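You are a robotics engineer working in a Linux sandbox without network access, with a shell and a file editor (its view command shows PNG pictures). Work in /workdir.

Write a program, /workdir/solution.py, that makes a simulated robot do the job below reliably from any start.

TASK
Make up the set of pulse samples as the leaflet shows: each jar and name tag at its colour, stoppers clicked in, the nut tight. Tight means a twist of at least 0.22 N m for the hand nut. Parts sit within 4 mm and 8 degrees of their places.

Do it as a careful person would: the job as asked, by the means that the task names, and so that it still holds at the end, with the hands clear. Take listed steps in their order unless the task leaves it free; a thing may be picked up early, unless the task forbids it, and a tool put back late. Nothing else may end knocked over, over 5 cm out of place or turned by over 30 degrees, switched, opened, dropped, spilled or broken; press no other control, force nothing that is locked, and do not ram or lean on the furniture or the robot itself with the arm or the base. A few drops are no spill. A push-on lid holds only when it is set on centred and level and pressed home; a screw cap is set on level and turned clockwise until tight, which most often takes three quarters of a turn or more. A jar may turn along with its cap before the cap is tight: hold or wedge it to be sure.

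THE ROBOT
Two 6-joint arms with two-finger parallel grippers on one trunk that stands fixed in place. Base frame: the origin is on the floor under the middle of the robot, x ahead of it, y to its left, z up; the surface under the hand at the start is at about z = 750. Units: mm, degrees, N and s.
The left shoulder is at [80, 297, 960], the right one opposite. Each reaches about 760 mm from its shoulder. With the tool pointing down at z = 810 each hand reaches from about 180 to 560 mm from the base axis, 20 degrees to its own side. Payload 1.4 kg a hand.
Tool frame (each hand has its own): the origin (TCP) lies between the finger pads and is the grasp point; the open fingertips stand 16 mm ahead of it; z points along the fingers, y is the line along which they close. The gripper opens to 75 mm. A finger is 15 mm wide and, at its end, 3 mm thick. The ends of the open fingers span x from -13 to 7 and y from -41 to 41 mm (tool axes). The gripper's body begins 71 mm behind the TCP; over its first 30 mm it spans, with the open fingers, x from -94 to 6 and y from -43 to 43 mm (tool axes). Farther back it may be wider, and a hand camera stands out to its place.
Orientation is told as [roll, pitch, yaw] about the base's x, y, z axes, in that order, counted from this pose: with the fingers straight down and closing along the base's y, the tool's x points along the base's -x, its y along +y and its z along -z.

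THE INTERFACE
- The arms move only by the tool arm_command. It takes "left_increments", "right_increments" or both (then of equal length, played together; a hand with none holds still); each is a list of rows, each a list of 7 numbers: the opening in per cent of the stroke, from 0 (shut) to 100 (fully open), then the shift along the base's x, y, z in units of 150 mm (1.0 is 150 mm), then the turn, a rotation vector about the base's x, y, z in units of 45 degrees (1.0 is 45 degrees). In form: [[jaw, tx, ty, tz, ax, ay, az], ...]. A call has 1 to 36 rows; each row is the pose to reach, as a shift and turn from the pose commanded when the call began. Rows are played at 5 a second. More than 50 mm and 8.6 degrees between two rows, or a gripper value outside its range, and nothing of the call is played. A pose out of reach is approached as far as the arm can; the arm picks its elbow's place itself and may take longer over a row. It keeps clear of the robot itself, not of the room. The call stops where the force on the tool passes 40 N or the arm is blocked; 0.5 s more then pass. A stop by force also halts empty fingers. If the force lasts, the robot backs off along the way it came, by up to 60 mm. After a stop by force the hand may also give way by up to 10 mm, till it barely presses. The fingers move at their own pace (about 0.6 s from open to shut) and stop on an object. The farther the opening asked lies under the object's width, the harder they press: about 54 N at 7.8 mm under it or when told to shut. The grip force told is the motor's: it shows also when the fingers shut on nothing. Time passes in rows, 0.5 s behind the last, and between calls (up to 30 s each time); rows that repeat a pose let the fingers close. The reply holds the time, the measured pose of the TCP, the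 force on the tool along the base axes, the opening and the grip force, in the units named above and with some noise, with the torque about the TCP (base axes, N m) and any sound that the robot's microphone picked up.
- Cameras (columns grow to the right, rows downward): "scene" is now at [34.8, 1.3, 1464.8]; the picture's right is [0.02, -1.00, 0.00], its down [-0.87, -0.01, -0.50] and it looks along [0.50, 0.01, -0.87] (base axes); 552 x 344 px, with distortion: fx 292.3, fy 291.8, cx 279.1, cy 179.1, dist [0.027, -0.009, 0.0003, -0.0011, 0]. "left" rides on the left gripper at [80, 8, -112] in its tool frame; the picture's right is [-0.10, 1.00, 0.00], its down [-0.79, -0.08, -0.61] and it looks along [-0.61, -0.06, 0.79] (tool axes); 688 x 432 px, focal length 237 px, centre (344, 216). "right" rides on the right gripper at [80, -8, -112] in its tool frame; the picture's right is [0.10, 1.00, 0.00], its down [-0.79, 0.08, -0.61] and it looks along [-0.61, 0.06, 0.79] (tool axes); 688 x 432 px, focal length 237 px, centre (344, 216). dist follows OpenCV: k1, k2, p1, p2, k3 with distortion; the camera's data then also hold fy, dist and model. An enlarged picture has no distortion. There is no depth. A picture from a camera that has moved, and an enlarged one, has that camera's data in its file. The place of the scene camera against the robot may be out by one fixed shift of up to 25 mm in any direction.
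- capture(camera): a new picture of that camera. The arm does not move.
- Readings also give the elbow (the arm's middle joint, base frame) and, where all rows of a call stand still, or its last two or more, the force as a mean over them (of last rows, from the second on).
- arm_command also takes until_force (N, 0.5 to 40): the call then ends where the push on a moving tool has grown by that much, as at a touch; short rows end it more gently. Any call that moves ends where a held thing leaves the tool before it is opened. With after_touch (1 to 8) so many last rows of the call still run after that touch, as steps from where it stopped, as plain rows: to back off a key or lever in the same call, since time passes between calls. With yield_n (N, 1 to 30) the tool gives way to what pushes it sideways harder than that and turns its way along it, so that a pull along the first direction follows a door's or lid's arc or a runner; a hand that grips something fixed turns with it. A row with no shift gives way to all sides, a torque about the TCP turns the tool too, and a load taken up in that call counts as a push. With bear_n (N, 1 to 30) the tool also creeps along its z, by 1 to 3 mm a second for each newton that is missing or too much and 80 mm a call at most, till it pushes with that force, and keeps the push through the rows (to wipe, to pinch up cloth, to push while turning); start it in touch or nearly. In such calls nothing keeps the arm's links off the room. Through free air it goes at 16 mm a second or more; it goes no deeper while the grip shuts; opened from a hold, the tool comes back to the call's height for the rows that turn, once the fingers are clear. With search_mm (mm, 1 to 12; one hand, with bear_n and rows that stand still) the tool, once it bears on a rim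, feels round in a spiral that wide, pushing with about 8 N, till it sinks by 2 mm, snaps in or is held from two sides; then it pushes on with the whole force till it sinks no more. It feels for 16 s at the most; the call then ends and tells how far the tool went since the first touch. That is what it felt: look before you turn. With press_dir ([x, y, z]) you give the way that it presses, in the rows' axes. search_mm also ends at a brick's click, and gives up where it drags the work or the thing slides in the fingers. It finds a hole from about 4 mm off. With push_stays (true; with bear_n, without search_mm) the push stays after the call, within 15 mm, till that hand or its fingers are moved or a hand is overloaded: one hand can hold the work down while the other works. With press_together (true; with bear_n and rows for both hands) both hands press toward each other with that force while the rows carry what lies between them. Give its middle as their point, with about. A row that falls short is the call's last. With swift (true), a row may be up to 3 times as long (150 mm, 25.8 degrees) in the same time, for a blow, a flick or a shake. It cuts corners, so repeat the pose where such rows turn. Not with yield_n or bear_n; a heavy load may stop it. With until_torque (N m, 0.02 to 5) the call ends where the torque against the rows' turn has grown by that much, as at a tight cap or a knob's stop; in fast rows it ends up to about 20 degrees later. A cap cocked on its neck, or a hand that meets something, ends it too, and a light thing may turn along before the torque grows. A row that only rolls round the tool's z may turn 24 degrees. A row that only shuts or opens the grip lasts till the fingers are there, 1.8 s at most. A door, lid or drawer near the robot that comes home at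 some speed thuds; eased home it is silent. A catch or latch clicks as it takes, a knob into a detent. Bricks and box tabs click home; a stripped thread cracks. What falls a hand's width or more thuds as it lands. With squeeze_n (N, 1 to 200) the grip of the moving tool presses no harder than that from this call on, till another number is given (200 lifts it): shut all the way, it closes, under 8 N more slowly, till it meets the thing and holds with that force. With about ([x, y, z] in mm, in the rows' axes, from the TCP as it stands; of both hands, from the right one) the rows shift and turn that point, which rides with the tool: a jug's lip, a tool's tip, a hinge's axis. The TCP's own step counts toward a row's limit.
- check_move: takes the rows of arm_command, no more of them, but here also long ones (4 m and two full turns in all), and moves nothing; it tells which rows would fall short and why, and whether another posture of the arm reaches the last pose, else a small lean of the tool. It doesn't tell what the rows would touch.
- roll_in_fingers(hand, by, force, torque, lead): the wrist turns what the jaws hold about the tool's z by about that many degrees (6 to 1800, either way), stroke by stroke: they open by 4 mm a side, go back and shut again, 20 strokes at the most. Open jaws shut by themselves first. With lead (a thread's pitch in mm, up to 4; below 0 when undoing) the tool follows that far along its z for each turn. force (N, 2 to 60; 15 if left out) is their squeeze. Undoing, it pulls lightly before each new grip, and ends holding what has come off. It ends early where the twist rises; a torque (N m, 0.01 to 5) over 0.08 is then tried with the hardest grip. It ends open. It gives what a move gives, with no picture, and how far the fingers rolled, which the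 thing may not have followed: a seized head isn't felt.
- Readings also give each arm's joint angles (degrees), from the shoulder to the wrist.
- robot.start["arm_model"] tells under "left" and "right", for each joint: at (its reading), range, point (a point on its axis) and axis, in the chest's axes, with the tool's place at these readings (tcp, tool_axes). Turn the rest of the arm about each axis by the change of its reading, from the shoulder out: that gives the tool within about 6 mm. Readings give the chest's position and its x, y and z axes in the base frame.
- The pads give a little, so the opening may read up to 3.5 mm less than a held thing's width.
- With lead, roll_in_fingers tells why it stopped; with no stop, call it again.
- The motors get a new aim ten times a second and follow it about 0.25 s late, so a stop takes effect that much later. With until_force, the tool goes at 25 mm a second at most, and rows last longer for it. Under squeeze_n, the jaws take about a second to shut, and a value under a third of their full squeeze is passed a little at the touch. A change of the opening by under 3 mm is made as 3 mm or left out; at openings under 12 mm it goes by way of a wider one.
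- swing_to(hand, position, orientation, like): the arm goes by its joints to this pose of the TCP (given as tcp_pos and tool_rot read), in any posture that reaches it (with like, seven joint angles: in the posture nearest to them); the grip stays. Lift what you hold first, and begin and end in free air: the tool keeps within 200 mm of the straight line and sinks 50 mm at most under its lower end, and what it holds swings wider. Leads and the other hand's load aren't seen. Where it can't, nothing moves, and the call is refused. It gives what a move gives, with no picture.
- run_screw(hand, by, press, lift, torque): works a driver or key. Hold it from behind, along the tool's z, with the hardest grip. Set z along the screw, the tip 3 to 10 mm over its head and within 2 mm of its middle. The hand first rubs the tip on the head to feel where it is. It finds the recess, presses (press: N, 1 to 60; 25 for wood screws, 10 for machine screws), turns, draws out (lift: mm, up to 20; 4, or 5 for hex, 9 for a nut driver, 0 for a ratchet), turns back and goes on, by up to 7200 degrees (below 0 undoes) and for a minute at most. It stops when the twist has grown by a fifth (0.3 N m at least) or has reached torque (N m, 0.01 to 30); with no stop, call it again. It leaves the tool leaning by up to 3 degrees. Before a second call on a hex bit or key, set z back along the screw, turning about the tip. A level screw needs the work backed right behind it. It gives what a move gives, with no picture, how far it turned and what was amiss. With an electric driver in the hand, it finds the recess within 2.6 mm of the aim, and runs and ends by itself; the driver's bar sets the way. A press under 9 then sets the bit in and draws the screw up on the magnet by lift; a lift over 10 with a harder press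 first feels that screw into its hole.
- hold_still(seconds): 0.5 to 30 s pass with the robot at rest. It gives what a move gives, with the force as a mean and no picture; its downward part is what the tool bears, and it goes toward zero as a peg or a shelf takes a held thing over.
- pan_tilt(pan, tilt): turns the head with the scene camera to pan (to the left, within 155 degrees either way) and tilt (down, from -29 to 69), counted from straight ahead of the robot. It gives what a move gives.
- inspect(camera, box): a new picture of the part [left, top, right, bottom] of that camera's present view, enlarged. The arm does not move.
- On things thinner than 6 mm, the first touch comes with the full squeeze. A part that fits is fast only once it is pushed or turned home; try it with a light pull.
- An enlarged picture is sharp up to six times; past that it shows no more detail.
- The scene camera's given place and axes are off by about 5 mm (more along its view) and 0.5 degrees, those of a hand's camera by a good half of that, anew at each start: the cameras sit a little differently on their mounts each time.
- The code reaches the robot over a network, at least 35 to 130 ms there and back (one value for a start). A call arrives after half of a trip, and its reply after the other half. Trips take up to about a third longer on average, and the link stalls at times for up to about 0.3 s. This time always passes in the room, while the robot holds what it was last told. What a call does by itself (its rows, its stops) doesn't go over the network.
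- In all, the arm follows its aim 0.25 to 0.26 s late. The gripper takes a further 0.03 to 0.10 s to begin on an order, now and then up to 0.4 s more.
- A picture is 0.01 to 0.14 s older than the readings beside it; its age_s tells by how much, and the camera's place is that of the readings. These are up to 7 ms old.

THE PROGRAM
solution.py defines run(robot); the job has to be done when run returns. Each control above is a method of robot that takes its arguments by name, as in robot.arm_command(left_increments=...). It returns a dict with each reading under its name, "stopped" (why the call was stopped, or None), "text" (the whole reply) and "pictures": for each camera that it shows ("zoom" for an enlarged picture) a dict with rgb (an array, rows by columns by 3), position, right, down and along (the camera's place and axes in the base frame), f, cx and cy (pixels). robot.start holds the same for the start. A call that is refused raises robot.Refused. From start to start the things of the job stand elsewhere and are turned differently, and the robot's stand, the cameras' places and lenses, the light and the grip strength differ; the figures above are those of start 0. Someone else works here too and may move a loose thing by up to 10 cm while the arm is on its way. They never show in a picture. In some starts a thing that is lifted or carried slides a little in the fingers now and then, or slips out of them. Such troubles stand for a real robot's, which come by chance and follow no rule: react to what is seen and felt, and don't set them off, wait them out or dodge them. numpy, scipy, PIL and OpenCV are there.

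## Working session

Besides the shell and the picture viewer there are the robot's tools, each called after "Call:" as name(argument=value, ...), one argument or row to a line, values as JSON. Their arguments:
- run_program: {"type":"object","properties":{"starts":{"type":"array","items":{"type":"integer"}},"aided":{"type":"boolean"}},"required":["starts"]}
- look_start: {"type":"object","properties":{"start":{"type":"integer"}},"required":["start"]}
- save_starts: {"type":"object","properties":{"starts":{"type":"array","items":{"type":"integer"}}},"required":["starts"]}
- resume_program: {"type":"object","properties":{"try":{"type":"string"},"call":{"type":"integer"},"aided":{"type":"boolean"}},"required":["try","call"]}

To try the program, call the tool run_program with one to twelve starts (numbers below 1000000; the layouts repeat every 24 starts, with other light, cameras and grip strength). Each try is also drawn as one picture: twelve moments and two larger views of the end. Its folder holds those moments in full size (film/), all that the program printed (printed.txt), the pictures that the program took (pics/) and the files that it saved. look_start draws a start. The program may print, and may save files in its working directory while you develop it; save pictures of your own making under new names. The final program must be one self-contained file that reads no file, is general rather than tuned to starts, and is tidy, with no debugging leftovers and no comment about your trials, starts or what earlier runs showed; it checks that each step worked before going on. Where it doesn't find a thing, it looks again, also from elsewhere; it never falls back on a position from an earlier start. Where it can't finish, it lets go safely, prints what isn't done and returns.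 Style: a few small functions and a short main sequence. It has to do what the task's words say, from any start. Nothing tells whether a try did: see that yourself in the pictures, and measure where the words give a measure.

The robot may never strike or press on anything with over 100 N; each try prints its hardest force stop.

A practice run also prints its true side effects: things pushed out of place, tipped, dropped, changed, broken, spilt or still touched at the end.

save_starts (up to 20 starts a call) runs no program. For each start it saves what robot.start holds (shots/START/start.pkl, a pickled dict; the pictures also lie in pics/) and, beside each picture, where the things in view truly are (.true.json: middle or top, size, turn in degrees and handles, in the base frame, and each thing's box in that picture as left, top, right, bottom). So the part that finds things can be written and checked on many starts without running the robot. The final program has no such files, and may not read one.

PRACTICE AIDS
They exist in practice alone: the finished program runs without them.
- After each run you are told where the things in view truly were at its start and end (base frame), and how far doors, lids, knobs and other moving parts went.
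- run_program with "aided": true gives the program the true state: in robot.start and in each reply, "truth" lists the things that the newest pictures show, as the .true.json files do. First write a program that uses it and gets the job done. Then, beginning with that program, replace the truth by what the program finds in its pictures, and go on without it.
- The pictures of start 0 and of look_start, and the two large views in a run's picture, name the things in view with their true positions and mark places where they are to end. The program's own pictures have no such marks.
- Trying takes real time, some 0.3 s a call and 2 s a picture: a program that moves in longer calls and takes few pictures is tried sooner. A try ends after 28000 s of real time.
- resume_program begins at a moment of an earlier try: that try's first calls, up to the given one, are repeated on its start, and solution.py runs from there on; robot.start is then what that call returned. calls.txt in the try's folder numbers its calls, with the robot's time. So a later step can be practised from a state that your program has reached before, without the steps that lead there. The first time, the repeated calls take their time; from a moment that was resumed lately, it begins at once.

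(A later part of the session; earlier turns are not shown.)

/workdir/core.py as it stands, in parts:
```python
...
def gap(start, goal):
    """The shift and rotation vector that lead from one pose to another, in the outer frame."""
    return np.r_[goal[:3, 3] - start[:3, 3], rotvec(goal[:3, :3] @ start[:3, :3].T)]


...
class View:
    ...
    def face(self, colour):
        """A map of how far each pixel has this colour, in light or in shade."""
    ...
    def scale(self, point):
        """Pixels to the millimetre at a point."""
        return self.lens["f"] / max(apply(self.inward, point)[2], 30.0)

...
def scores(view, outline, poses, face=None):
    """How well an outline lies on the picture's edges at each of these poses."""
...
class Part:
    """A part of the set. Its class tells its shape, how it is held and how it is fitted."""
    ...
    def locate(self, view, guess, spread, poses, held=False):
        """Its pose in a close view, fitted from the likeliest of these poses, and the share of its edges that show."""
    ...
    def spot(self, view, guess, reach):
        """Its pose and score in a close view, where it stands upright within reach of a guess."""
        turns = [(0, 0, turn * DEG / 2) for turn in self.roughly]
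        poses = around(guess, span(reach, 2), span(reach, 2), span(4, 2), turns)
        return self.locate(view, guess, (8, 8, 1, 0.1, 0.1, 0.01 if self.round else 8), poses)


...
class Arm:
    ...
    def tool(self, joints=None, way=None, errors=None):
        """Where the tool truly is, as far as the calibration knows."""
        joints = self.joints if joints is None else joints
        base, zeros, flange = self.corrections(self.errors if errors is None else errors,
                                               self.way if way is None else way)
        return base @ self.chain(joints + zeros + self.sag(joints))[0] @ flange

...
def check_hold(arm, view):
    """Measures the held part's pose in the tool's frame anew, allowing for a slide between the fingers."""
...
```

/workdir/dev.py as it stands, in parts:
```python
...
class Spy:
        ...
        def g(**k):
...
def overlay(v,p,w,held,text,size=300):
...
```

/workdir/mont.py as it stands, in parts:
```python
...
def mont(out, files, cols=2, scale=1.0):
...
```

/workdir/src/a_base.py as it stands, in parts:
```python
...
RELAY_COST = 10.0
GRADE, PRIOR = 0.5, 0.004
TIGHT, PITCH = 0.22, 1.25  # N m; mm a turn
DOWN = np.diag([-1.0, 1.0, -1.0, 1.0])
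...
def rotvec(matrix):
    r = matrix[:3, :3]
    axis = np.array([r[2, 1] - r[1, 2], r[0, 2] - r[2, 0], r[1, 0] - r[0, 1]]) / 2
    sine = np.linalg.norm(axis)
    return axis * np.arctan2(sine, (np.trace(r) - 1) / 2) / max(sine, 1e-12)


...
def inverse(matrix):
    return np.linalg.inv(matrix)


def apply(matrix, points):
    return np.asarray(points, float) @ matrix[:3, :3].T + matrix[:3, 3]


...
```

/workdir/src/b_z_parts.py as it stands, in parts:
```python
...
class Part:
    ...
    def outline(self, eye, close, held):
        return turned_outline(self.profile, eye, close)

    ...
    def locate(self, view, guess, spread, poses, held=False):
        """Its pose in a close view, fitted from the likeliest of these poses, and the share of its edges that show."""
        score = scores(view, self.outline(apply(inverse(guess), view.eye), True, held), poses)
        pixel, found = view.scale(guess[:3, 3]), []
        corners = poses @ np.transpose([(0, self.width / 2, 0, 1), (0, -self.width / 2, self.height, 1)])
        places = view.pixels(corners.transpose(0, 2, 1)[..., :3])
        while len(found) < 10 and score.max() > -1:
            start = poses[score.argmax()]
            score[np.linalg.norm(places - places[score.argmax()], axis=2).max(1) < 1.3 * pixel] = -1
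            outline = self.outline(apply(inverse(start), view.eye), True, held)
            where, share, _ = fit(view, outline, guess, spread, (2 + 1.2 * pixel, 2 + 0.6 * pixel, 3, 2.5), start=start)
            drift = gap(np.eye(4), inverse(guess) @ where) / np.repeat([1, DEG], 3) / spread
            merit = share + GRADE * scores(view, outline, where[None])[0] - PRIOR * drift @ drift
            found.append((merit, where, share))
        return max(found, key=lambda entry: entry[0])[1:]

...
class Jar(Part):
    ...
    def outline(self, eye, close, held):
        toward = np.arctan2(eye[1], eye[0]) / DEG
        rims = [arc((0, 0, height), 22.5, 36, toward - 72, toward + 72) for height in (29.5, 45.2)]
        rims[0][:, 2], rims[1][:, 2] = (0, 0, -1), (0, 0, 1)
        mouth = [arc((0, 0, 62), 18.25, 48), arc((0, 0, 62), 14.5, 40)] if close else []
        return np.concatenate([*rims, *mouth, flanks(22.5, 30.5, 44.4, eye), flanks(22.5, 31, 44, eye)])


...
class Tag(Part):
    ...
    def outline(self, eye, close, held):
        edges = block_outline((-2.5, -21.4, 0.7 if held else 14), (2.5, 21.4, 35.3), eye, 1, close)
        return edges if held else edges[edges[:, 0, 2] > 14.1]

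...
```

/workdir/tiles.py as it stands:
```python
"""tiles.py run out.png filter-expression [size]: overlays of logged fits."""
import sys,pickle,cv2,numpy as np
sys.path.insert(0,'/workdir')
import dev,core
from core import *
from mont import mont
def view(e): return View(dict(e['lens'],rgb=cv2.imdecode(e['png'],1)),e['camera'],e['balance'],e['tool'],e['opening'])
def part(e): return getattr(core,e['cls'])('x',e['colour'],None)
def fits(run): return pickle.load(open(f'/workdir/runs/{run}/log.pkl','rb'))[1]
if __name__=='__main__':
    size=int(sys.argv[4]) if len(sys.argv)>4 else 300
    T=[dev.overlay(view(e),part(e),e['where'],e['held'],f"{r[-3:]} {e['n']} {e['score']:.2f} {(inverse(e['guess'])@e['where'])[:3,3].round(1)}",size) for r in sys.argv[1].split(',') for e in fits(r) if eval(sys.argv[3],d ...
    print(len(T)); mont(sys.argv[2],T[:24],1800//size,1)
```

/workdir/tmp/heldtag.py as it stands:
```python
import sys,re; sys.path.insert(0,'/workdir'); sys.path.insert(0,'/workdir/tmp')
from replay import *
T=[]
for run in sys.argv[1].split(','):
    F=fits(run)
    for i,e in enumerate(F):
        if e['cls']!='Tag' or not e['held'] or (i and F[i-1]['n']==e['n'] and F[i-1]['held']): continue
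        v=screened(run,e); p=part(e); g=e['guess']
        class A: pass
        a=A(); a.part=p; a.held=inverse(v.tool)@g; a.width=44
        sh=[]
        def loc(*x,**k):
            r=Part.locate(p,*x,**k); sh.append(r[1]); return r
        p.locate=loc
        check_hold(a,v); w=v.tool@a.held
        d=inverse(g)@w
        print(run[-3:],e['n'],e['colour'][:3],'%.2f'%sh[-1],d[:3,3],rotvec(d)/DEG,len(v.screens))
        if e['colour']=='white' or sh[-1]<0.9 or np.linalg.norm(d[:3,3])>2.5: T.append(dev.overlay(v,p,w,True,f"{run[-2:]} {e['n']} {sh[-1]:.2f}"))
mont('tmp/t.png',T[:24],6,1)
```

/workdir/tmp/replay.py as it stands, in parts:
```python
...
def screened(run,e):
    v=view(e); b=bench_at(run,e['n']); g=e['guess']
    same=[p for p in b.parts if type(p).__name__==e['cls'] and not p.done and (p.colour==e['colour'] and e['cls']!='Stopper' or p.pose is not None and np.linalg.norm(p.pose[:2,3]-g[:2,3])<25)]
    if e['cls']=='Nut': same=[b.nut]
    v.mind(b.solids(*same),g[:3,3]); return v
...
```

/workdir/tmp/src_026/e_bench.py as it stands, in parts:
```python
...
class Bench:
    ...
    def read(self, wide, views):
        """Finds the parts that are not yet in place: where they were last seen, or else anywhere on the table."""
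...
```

View /workdir/tmp/t.png

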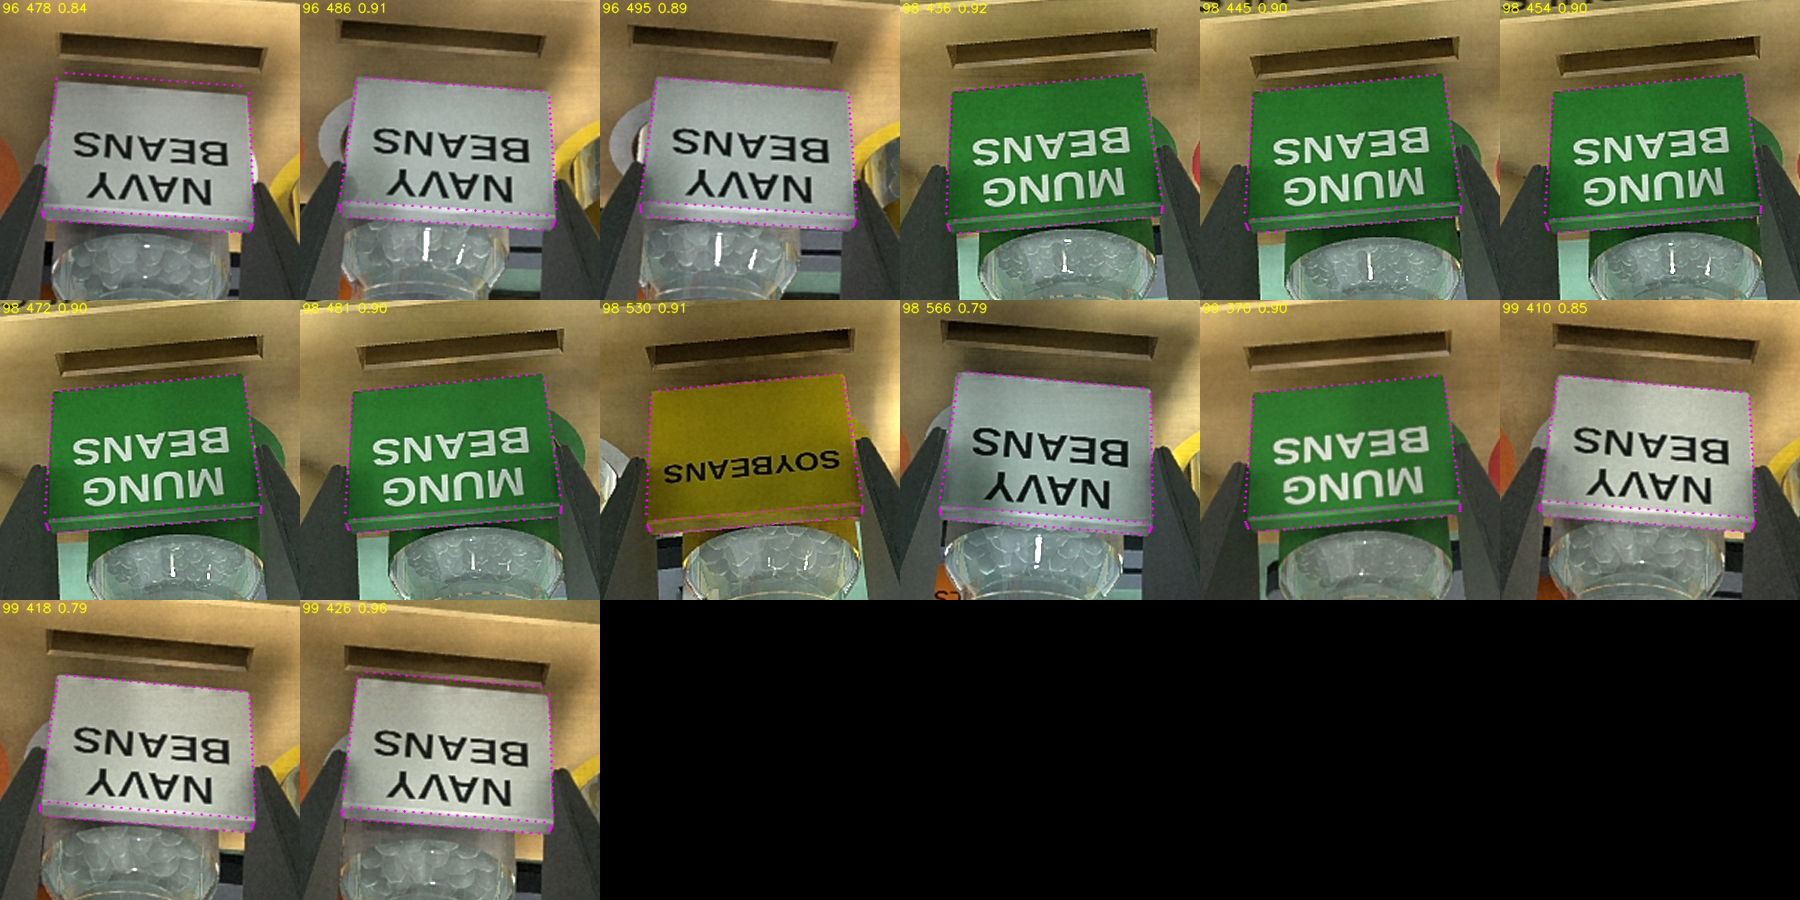

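```bash
cd /workdir && python - <<'EOF'
def sub(path, old, new, n=1):
    s=open(path).read(); assert s.count(old)==n, (path, old, s.count(old)); open(path,'w').write(s.replace(old,new))
P='src/b_z_parts.py'
sub(P,'''        score = scores(view, self.outline(apply(inverse(guess), view.eye), True, held), poses)
        pixel, found = view.scale(guess[:3, 3]), []
''','''        eye, pixel, found = apply(inverse(guess), view.eye), view.scale(guess[:3, 3]), []
        score, silhouette = scores(view, self.outline(eye, True, held), poses), self.outline(eye, False, held)
''')
sub(P,'''            merit = share + GRADE * scores(view, outline, where[None])[0] - PRIOR * drift @ drift
            found.append((merit, where, share))
''','''            clarity = scores(view, outline, where[None]) + scores(view, silhouette, where[None], view.face(self.colour))
            found.append((share + 0.5 * clarity[0] - 0.004 * drift @ drift, where, share))
''')
sub('src/a_base.py','GRADE, PRIOR = 0.5, 0.004\n','')
EOF
./build.sh; python tmp/heldtag.py 027_start96,027_start98,027_start99 | grep whi; cp tmp/t.png tmp/t1.png; python tmp/replay.py 027_start96,027_start98,027_start99
```

```text
t96 478 whi 0.79 [ 4.61 -0.59 -2.71] [-1.34 -1.02 -0.73] 4
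t96 486 whi 0.91 [2.37 0.17 0.9 ] [ 0.73 -7.08  0.5 ] 4
t96 495 whi 0.89 [2.64 0.52 0.73] [ 0.92 -7.25  0.96] 4
t98 566 whi 0.79 [ 6.34  0.12 -3.25] [ 0.43 -0.57  0.19] 4
t99 410 whi 0.85 [ 0.87 -0.12  1.91] [ 0.32 -1.11  0.3 ] 4
t99 418 whi 0.79 [ 0.48 -0.   -0.61] [-0.04  1.11  0.09] 4
t99 426 whi 0.96 [-1.67 -0.08 -0.98] [-0.4   6.58 -0.02] 4
t96 180 Jar yellow old 0.38 [ 2.39  1.96 -2.24] new 0.79 [2.36 1.82 1.5 ] 4
t96 197 Jar yellow old 0.66 [-0.32 -0.71 -0.81] new 0.82 [-0.31 -0.69 -0.81] 4
t96 211 Jar yellow old 0.78 [2.72 1.84 1.64] new 0.89 [2.72 1.87 1.66] 4
t96 363 Tag black old 0.85 [-0.03  1.21  0.38] new 1.00 [-0.13  1.21  0.43] 7
t96 436 Tag green old 0.77 [ 1.29 -0.74  0.01] new 1.00 [-0.48 -0.63  1.14] 7
t96 474 Tag white old 0.74 [-8.1  -0.58 -0.87] new 0.82 [-3.48 -0.98 -4.12] 8
t96 590 Nut black old 0.70 [-0.03 -0.85  0.77] new 0.70 [-0.03 -0.84  0.78] 0
t96 608 Nut black old 0.68 [ 0.42 -0.2   0.53] new 0.69 [ 0.42 -0.21  0.53] 7
t98 132 Jar yellow old 0.75 [0.54 1.84 1.53] new 0.88 [0.54 1.85 1.54] 4
t98 150 Jar orange old 0.10 [-4.28 12.01  0.27] new 0.07 [-13.74   3.17  -0.02] 0
t98 342 Tag black old 0.83 [ 5.03 -1.27 -5.01] new 0.84 [-1.06  0.39  1.17] 4
t98 346 Tag black old 0.94 [-5.36  1.97  6.1 ] new 0.94 [-1.48  2.52  3.25] 5
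t98 432 Tag green old 0.56 [-1.64 -1.92  0.77] new 0.94 [-1.05 -1.85  0.38] 5
t98 506 Tag green old 0.83 [9.79 1.36 5.1 ] new 0.80 [12.51  3.85  2.95] 4
t98 526 Tag yellow old 0.56 [-0.73 -1.26  0.31] new 0.94 [-0.34 -1.22  0.02] 4
t98 617 Bar brown old 0.90 [-0.58 -0.67  0.17] new 0.89 [-0.51 -1.44 -0.05] 0
t98 652 Nut black old 0.69 [ 0.34 -0.18 -0.5 ] new 0.69 [ 0.34 -0.18 -0.5 ] 7
t99 383 Tag yellow old 0.70 [-0.65  0.27  1.06] new 1.00 [-1.02  0.31  1.27] 5
29.052410125732422
```

```bash
cd /workdir && cat > tmp/tagvar.py <<'EOF'
import sys,re; sys.path.insert(0,'/workdir'); sys.path.insert(0,'/workdir/tmp')
from replay import *
old=Tag.outline
def nocrease(self,eye,close,held): return old(self,eye,False,held)
T=[]
for run in sys.argv[1].split(','):
    F=fits(run)
    for i,e in enumerate(F):
        if e['cls']!='Tag' or (i and F[i-1]['n']==e['n'] and F[i-1]['held']): continue
        v=screened(run,e); g=e['guess']; out=[]
        for o in (old,nocrease):
            Tag.outline=o; p=part(e); sh=[]
            if e['held']:
                class A: pass
                a=A(); a.part=p; a.held=inverse(v.tool)@g; a.width=44
                def loc(*x,**k):
                    r=Part.locate(p,*x,**k); sh.append(r[1]); return r
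                p.locate=loc
                check_hold(a,v); w=v.tool@a.held; s=sh[-1]
            else: w,s=p.spot(v,g,12 if g[2,3]<757 else 6)
            out.append((w,s))
        (w0,s0),(w1,s1)=out; d=inverse(w0)@w1
        if np.linalg.norm(d[:3,3])>0.8 or s1<0.85:
            print(run[-3:],e['n'],e['colour'][:3],'held' if e['held'] else '    ','%.2f %.2f'%(s0,s1),(inverse(g)@w0)[:3,3],(inverse(g)@w1)[:3,3],rotvec(inverse(g)@w1)/DEG)
            T.append(dev.overlay(v,p,w1,e['held'],f"{run[-2:]} {e['n']} {s1:.2f}"))
mont('tmp/t.png',T[:24],6,1)
EOF
python tmp/tagvar.py 027_start96,027_start98,027_start99
```

```text
t96 436 gre      1.00 0.92 [-0.37 -0.7   1.14] [ 1.45 -0.53  0.03] [-0.03 -0.   -0.31]
t96 470 whi      0.85 0.80 [3.01 1.04 5.15] [4.78 0.83 3.75] [ 0.01  0.   -0.45]
t96 474 whi      0.89 0.90 [-9.2   0.11 -0.1 ] [-8.43 -0.   -0.63] [ 0.01 -0.    0.61]
t96 478 whi held 0.79 0.93 [ 4.61 -0.59 -2.71] [ 5.76 -0.21 -4.02] [-0.04  0.44  0.63]
t96 486 whi held 0.91 0.88 [2.37 0.17 0.9 ] [2.99 0.28 0.32] [ 0.55 -6.07  0.54]
t98 346 bla      0.94 0.85 [-1.48  2.52  3.25] [-5.36  1.96  2.41] [-0.   -0.    0.24]
t98 432 gre      0.94 0.75 [-1.06 -1.84  0.38] [-0.52 -1.78  0.06] [-0.  -0.  -0.5]
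t98 445 gre held 0.90 0.98 [ 1.25  0.04 -0.96] [ 1.94 -0.22 -1.72] [-0.36  0.16 -0.5 ]
t98 454 gre held 0.90 0.93 [ 1.28 -0.05 -1.08] [ 2.24 -0.42 -2.11] [-0.84  0.8  -1.15]
t98 472 gre held 0.90 0.96 [ 1.39 -0.1  -1.21] [ 1.9  -0.28 -1.8 ] [-0.52  0.66 -0.59]
t98 506 gre      0.80 0.88 [12.52  3.83  2.95] [3.97 2.65 5.62] [ 0.01  0.01 -0.6 ]
t98 526 yel      0.94 0.72 [-0.35 -1.22  0.02] [-0.33 -1.21  0.06] [ 0.    0.   -0.41]
t98 562 whi      0.79 0.89 [-4.33  1.36  1.99] [ 0.16  0.77 -0.43] [-0.02 -0.   -0.11]
t99 370 gre held 0.90 0.89 [0.66 0.27 0.59] [ 1.84 -0.2  -0.72] [-0.72  0.63 -0.58]
t99 383 yel      1.00 0.89 [-0.99  0.41  1.27] [ 1.22 -0.17 -0.14] [ 0.01 -0.    0.01]
t99 426 whi held 0.96 0.94 [-1.67 -0.08 -0.98] [ 0.05  0.06 -0.19] [0.4  0.63 0.57]
```

View /workdir/tmp/t.png

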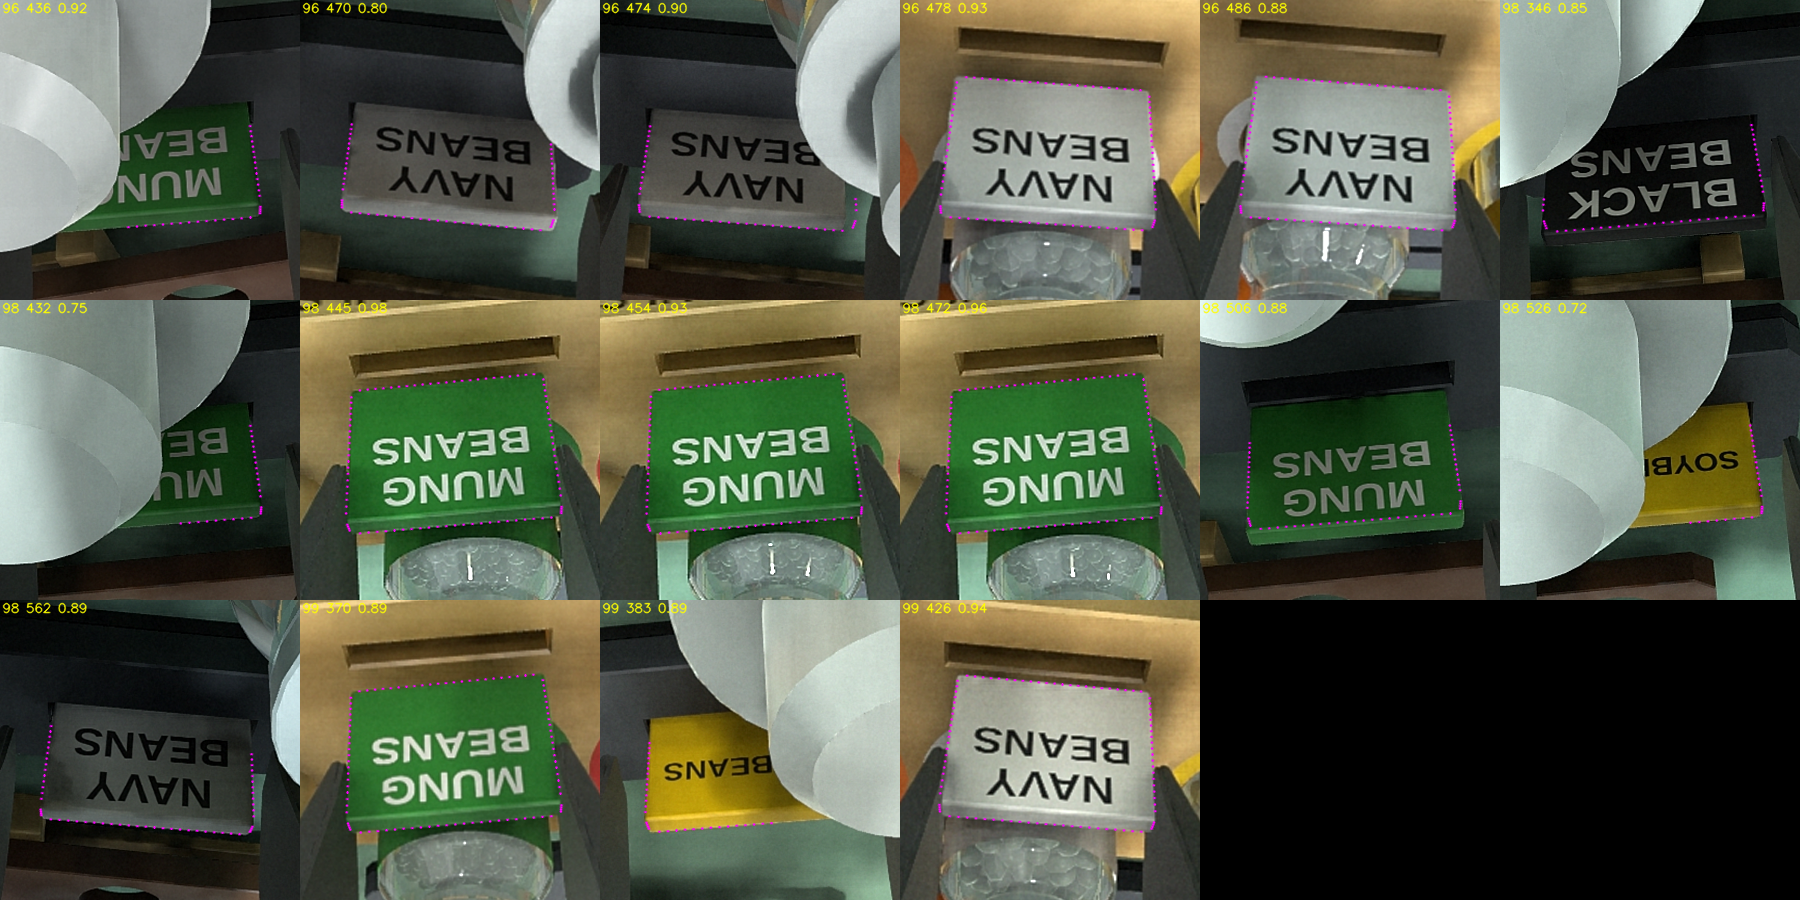

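```bash
cd /workdir && cat > tmp/one.py <<'EOF'
import sys,re; sys.path.insert(0,'/workdir'); sys.path.insert(0,'/workdir/tmp')
from replay import *
run=sys.argv[1]; T=[]
for n in map(int,sys.argv[2].split(',')):
    e=[e for e in fits(run) if e['n']==n][0]
    v=screened(run,e); p=part(e); g=e['guess']
    print(n,'eye',apply(inverse(g),v.eye),'fit',(inverse(g)@e['where'])[:3,3], 'guess',g[:3,3])
    T+= [dev.overlay(v,p,g,e['held'],'guess',600),dev.overlay(v,p,e['where'],e['held'],'fit',600)]
mont('tmp/t.png',T,2,1)
EOF
python tmp/one.py 027_start96 470,474; grep -n -B8 -A12 "\[470\]" runs/027_start96/log.txt
```

```text
470 eye [-122.12   -9.01  141.09] fit [3.01 1.04 5.15] guess [528.13 -29.71 754.08]
474 eye [-116.38   -6.26  113.34] fit [-8.12 -0.08 -0.87] guess [531.06 -28.45 759.23]
391-      trim 2 [-0.03 -0.42] 8.6 -0.08
392-   sunk [-0.19  1.13 -1.99] [-0.36 -0.56]
393-   rocked [-0.9   0.76 -5.17] [-0.55  0.75]
394-   lowered [-1.73  0.13  0.88]
395-   [465] see yellow name tag: 0.91 d[0.34 1.99 2.32] r[-0.02 -0.02  0.78]
396-   rests [0.33 1.99 2.32]
397-CHECKPOINT 465 t=None
398-white name tag right tilt 20 [528.13 -29.71 754.08] -> [409.81 -80.24 757.48]
399:   [470] see white name tag: 0.85 d[3.01 1.04 5.15] r[ 0.03  0.01 -0.68]
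400-      trim 0 [ 0.53 -1.61] 4.4 0.01
401-      trim 1 [-0.76 -1.15] -0.7 0.10
402-   [474] see white name tag: 0.74 d[-8.12 -0.08 -0.87] r[-0.   -0.04  0.47]
403-   at grip [ 8.99  2.12 -0.22]
404-   [478] held white name tag: 0.51 d[0.2  0.15 0.03] r[-0.75 -0.01  0.13]
405-   [478] held white name tag: 0.84 d[ 2.97 -0.51 -4.22] r[-0.71  6.69 -0.09]
406-   tray [ 0.57 -0.04 -0.71 -0.08 -0.05  0.12] 182
407-   hover error [-7.64  2.6   4.1 ] [ 0.52 -6.84  0.26]
408-      trim 0 [-0.59  0.14] 7.7 0.24
409-      trim 1 [-0.4  0.1] 7.5 0.31
410-   sunk [ 0.65 -0.66 -0.34] [-0.79  0.57]
411-   rocked [ 1.1  -1.15 -0.43] [-1.29  1.03]
```

View /workdir/tmp/t.png

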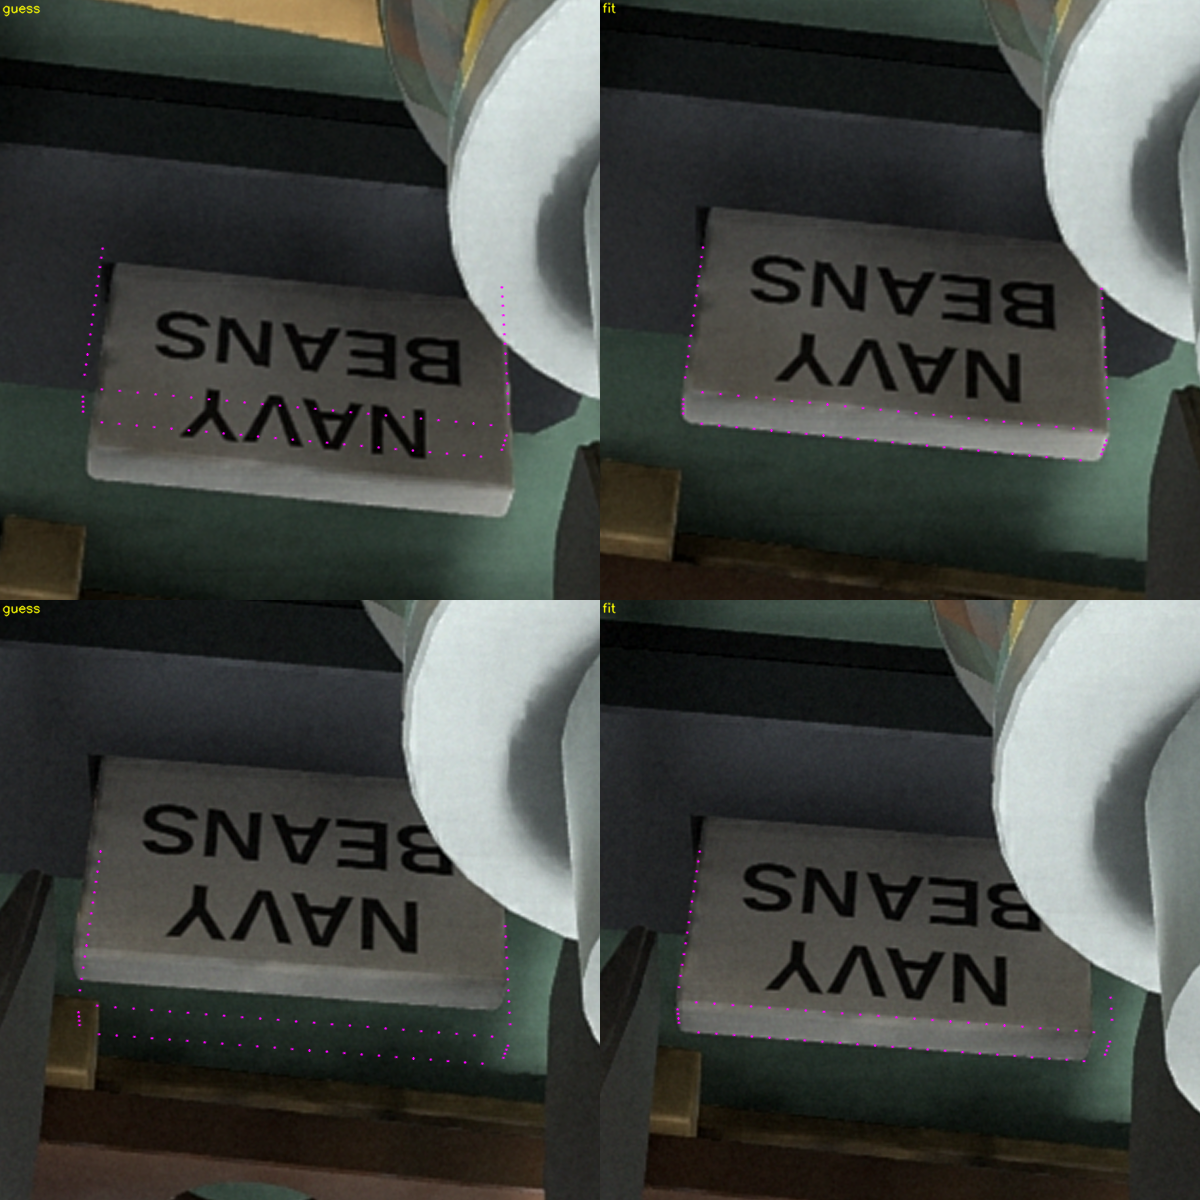

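```bash
cd /workdir && python - <<'EOF'
def sub(path, old, new, n=1):
    s=open(path).read(); assert s.count(old)==n, (path, old, s.count(old)); open(path,'w').write(s.replace(old,new))
P='src/b_z_parts.py'
sub(P,'''        eye, pixel, found = apply(inverse(guess), view.eye), view.scale(guess[:3, 3]), []
        score, silhouette = scores(view, self.outline(eye, True, held), poses), self.outline(eye, False, held)
''','''        score = scores(view, self.outline(apply(inverse(guess), view.eye), True, held), poses)
        pixel, found = view.scale(guess[:3, 3]), []
''')
sub(P,'''            clarity = scores(view, outline, where[None]) + scores(view, silhouette, where[None], view.face(self.colour))
            found.append((share + 0.5 * clarity[0] - 0.004 * drift @ drift, where, share))
''','''            found.append((share + 0.5 * scores(view, outline, where[None])[0] - 0.004 * drift @ drift, where, share))
''')
sub(P,'''(2.5, 21.4, 35.3), eye, 1, close)''','''(2.5, 21.4, 35.3), eye, 1, close and not held)''')
EOF
./build.sh; python tmp/heldtag.py 027_start96,027_start98,027_start99 | grep "whi\|gre"; python - <<'EOF'
import sys; sys.path.insert(0,'/workdir'); sys.path.insert(0,'/workdir/tmp')
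from replay import *
for run,ns in (('027_start96',(470,474)),('027_start98',(558,562)),('027_start99',(402,406))):
    for e in fits(run):
        if e['n'] in ns:
            v=screened(run,e); p=part(e); w,s=p.spot(v,e['guess'],6); print(run,e['n'],s,gap(e['guess'],w)[:3])
EOF
sed -n 1,60p tmp/plantest.py
```

```text
t96 440 gre 0.95 [ 0.62  0.08 -0.32] [-0.1   0.7  -0.53] 4
t96 478 whi 0.93 [ 5.76 -0.21 -4.02] [-0.04  0.44  0.63] 4
t96 486 whi 0.88 [2.99 0.28 0.32] [ 0.55 -6.07  0.54] 4
t96 495 whi 0.87 [3.04 0.61 0.32] [ 1.07 -6.04  1.16] 4
t98 436 gre 0.91 [ 3.01 -0.22 -1.46] [-0.56  0.48 -0.46] 4
t98 445 gre 0.98 [ 1.94 -0.22 -1.72] [-0.36  0.16 -0.5 ] 4
t98 454 gre 0.93 [ 2.24 -0.42 -2.11] [-0.84  0.8  -1.15] 4
t98 462 gre 0.90 [ 1.69 -0.19 -1.51] [-0.32  0.2  -0.47] 4
t98 472 gre 0.96 [ 1.9  -0.28 -1.8 ] [-0.52  0.66 -0.59] 4
t98 481 gre 0.93 [ 1.6  -0.15 -1.58] [-0.23  0.59 -0.42] 4
t98 490 gre 0.97 [ 1.81 -0.21 -1.7 ] [-0.58  0.3  -0.46] 5
t98 513 gre 0.89 [1.04 0.18 0.79] [ 0.36 -0.3   0.39] 4
t98 566 whi 0.88 [ 6.28  0.08 -3.29] [0.36 1.05 0.06] 4
t99 370 gre 0.89 [ 1.84 -0.2  -0.72] [-0.72  0.63 -0.58] 4
t99 410 whi 0.94 [ 1.08 -0.07  1.66] [ 0.4  -0.6   0.44] 4
t99 418 whi 0.97 [ 0.49 -0.01 -0.61] [-0.06  1.07  0.06] 4
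t99 426 whi 0.94 [ 0.05  0.06 -0.19] [0.4  0.63 0.57] 4
027_start96 470 0.8536585365853658 [2.93 1.26 5.15]
027_start96 474 0.8857142857142857 [-9.19 -0.46 -0.1 ]
027_start98 558 1.0 [-0.72 -0.83  1.38]
027_start98 562 0.7922077922077922 [-4.4   0.97  1.97]
027_start99 402 0.9878048780487805 [-0.93 -1.51  0.42]
027_start99 406 0.7317073170731707 [-0.17  1.11  0.47]
from data import *
import time
for n in map(int,sys.argv[1:]):
    b=state(n); t0=time.time(); out=[]
    L,R=b.arms
    far=lambda a,w: np.hypot(*(w[:2,3]-a.points[0,:2]))
    ps=sorted([p.pose for p in b.stoppers],key=lambda w:far(R,w))
    for p,w in zip(b.stoppers[::-1],ps): p.pose=w
    for p in sorted(b.jars,key=lambda p:far(L,p.pose))+b.stoppers[::-1]+b.tags+[b.bar,b.nut]:
        s=p.name[0] if not isinstance(p,Stopper) else 's'
        for k in range(3):
            try: arm,grip,st,goal=plan(b,p)
            except Trouble: s+='!FAIL'; p.pose=b.tray@p.home; break
            pts=gripper_points(p.width+2*p.play); sol=b.solids(p)
            cl=[]
            for w in (st,goal):
                d=distances(sol,apply(w@grip,pts)).min(0); d=np.sort(d)
                cl.append(d[int(w is goal and p is b.nut)])
            tilt=np.degrees(np.arccos(-grip[2,2]))
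            s+=f' {arm.name[0].upper()}{tilt:.0f}'+(f'({cl[0]:.0f},{cl[1]:.0f})' if min(cl)<4 else '')
            if p is b.bar: s+=f' lean{np.degrees(np.arcsin(abs(grip[2,1]))):.0f} y{(grip@at(z=PAD))[1,3]:.0f} tab{apply(st@grip,pts)[:,2].min()-TABLE:.1f}'
            p.pose=goal
            if np.linalg.norm(gap(goal,b.tray@p.home)[:3])<1: break
        out.append(s)
    print(n,'|'.join(out),f'{time.time()-t0:.0f}s',flush=True)
```

```bash
cd /workdir/tmp && sed -i 's/            try: arm,grip,st,goal=plan(b,p)/            try: arm,grip,st,goal=plan(b,p)/; s/except Trouble: s+=/except TypeError: s+=/' plantest.py && (python plantest.py $(seq 24 35) > pt_a.txt 2>&1 & python plantest.py $(seq 36 47) > pt_b.txt 2>&1; wait); cat pt_a.txt pt_b.txt | cut -c1-260
```

```text
24 r L15|o L30|w L20|g L15|b L15|y L35 L15|s R15|s R15|s R15|s R25|s R15 L15|s R30 L15|b L15|r R15 L15|g L20(6,3)|y L20(6,3)|w R20|o R15|k L24 lean14 y149 tab4.2|h L44 L15 19s
25 r L15|w L15|o L25|b L15|g L15|y L30|s R15|s R15|s R15|s R30|s R20 L15|s R35 L15|b L15|r R20 L15|g L20(6,3)|y L20(6,3)|w L25|o R25|k L24 lean14 y149 tab4.2|h L35 L15 17s
26 w L20|r L15|g L15|y L15|b L15|o L30|s R15|s R15|s R15|s R20|s R15 L15|s R15 L15|b L15|r R15 L15|g L20(6,3)|y L20(6,3)|w R20|o R15|k L17 lean14 y149 tab4.9|h L15 11s
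27 r L15|o L15 R15|w L25|g L15|b L15|y L25|s R15|s R15|s R15|s R20|s R35|s R40 L15|b L25|r R15 L20|g L20(6,3)|y L20(6,3)|w R20|o R15|k R36 lean20 y-149 tab1.4|h L15 16s
28 r L15|w L15|b L15|o L15|g L15|y L30|s R15|s R15|s R20|s R15 L15|s R15 L15|s R25 L15|b L15|r R15 L15|g L20(6,3)|y L20(6,3)|w L20|o R25|k L24 lean14 y0 tab4.4|h L40 L15 17s
29 r L10|o L15 R15|w L25|g L15|b L15|y L20|s R15|s R15|s R15|s R15|s R25|s R30 L15|b L25|r R20|g L20(6,3)|y L20(6,3)|w R20|o R15|k L24 lean14 y149 tab4.2|h L15 13s
30 r L15|w L25|o L15 R15|g L15|b L15|y L35 L15|s R15|s R15|s R15|s R20|s R35|s R52 L15|b L20|r R30|g L20(6,3)|y L20(6,3)|w R20|o R15|k R33 lean14 y-149 tab3.7|h L40 R15 22s
31 o L15 R15|r L15|w L15 R15|g L15|y L15 R15|b L15|s R15|s R15|s R15|s R15|s R20|s R44 L15|b L30|r R15|g L20(6,3)|y L25|w R15|o R15|k R24 lean14 y-149 tab4.0|h L20 18s
32 w L15|r L15|b L15|o L25|g L15|y L20|s R15|s R15|s R15|s R25|s R30 L15|s R44 L15|b L15|r R15 L15|g L20(6,3)|y L20(6,3)|w R25|o R15|k R17 lean14 y-149 tab4.9|h L25 L15 17s
33 w L30|r L15|b L15|o L15 R15|g L15|y L20|s R15|s R15|s R15|s R15|s R25|s R20 L15|b L20|r R20|g L20(6,3)|y L20(6,3)|w R20|o R15|k L33 lean14 y149 tab3.5|h L15 13s
34 r L15|w L20|g L15|o L15 R15|b L15|y L30|s R15|s R15|s R15|s R25|s R30 L15|s R35 L15|b L15|r R15 L15|g L20(6,3)|y L20(6,3)|w R25|o R20|k L20 lean17 y149 tab3.5|h L15 17s
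35 r L15|w L15|o L15|g L15|b L15|y L20|s R15|s R15|s R20|s R15 L15|s R15 L15|s R25 L15|b L15|r R20 L15|g L20(6,3)|y L20(6,3)|w L20|o R30|k L33 lean14 y149 tab3.7|h L25 L15 14s
36 o L15 R15|w R20|r L15|y L15 R15|g L15|b L15|s R0|s R15|s R15|s R15|s R15|s R30|b R25|r R15|g L25|y L30|w R15|o R15|k R17 lean14 y-149 tab5.2|h L52 R15 15s
37 r L15|o L15 R15|w L15 R15|y L15 R15|g L15|b L15|s R15|s R15|s R15|s R15|s R15|s R44 L15|b L25|r R15|g L20(6,3)|y L25|w R15|o R15|k R14 lean14 y0 tab5.8|h L30 R15 17s
38 w L15 R15|o L15 R15|r L15|b L15|g L15|y L25|s R15|s R15|s R15|s R15|s R25|s R20 L15|b L25|r R25|g L20(6,3)|y L20(6,3)|w R20|o R15|k L24 lean14 y149 tab4.1|h L25 R15 17s
39 r L15|w L15|b L15|o L15|y L25|g L25|s R15|s L15|s R25|s R15 L15|s R15 L15|s R20 L15|b L15|r R25 L15|g L20(6,3)|y L20(6,3)|w L20|o L25|k L24 lean14 y0 tab4.4|h L15 11s
40 w L25|r L15|o L15 R15|g L15|y L15|b L25|s R15|s R15|s R15|s R20|s R30|s R30 L15|b L20|r R30|g L20(6,3)|y L20(6,3)|w R20|o R15|k L17 lean14 y149 tab5.0|h L15 14s
41 r L15|w L30|o L15 R15|y L20|g L15|b L15|s R15|s R15|s R15|s R20|s R25|s R44 L15|b L25|r R20|g L20(6,3)|y L20(6,3)|w R15|o R15|k R34 lean17 y-149 tab2.5|h L25 R15 18s
42 o L15 R15|r L10|g L15|w L30|b L15|y L20|s R15|s R15|s R15|s R15|s R25|s R25 L15|b L15|r R20|g L20(6,3)|y L20(6,3)|w R15|o R15|k L17 lean14 y149 tab5.0|h L15 12s
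43 r L15|w L25|o L15 R15|b L15|g L15|y L15|s R15|s R15|s R15|s R20|s R25 L15|s R48 L15|b L20|r R15 L20|g L20(6,3)|y L20(6,3)|w R20|o R15|k L24 lean14 y149 tab4.2|h L35 L15 19s
44 r L15|o L15 R15|g L15|w L30|b L15|y L20|s R15|s R15|s R15|s R15|s R25|s R48 L15|b L20|r R20|g L20(6,3)|y L20(6,3)|w R15|o R15|k R33 lean14 y-149 tab3.8|h L20 16s
45 r L15|g L15|o L15 R15|w L15 R15|b L15|y L25|s R15|s R15|s R15|s R15|s R20|s R44 L15|b R20|r R15|g L20(6,3)|y L20(6,3)|w R15|o R15|k R24 lean14 y0 tab4.0|h L15 14s
46 r L15|o L25|w L15|g L15|y L15|b L20|s R15|s R15|s R15|s R25|s R15 L15|s R52 L15|b L15|r R15 L15|g L20(6,3)|y L20(6,3)|w R20|o R15|k L24 lean14 y149 tab4.1|h L35 L15 13s
47 r L15|w L20|o L15 R15|g L15|b L15|y L15|s R15|s R15|s R15|s R20|s R30|s R15 L15|b L20|r R30|g L20(6,3)|y L20(6,3)|w R15|o R15|k L17 lean14 y149 tab4.9|h L35 L15 13s
```

```bash
cd /workdir && cat solution.py && cp core.py tmp/core_028.py
```

```text
import sys; sys.path.insert(0,'/workdir')
from dev import full as run
```

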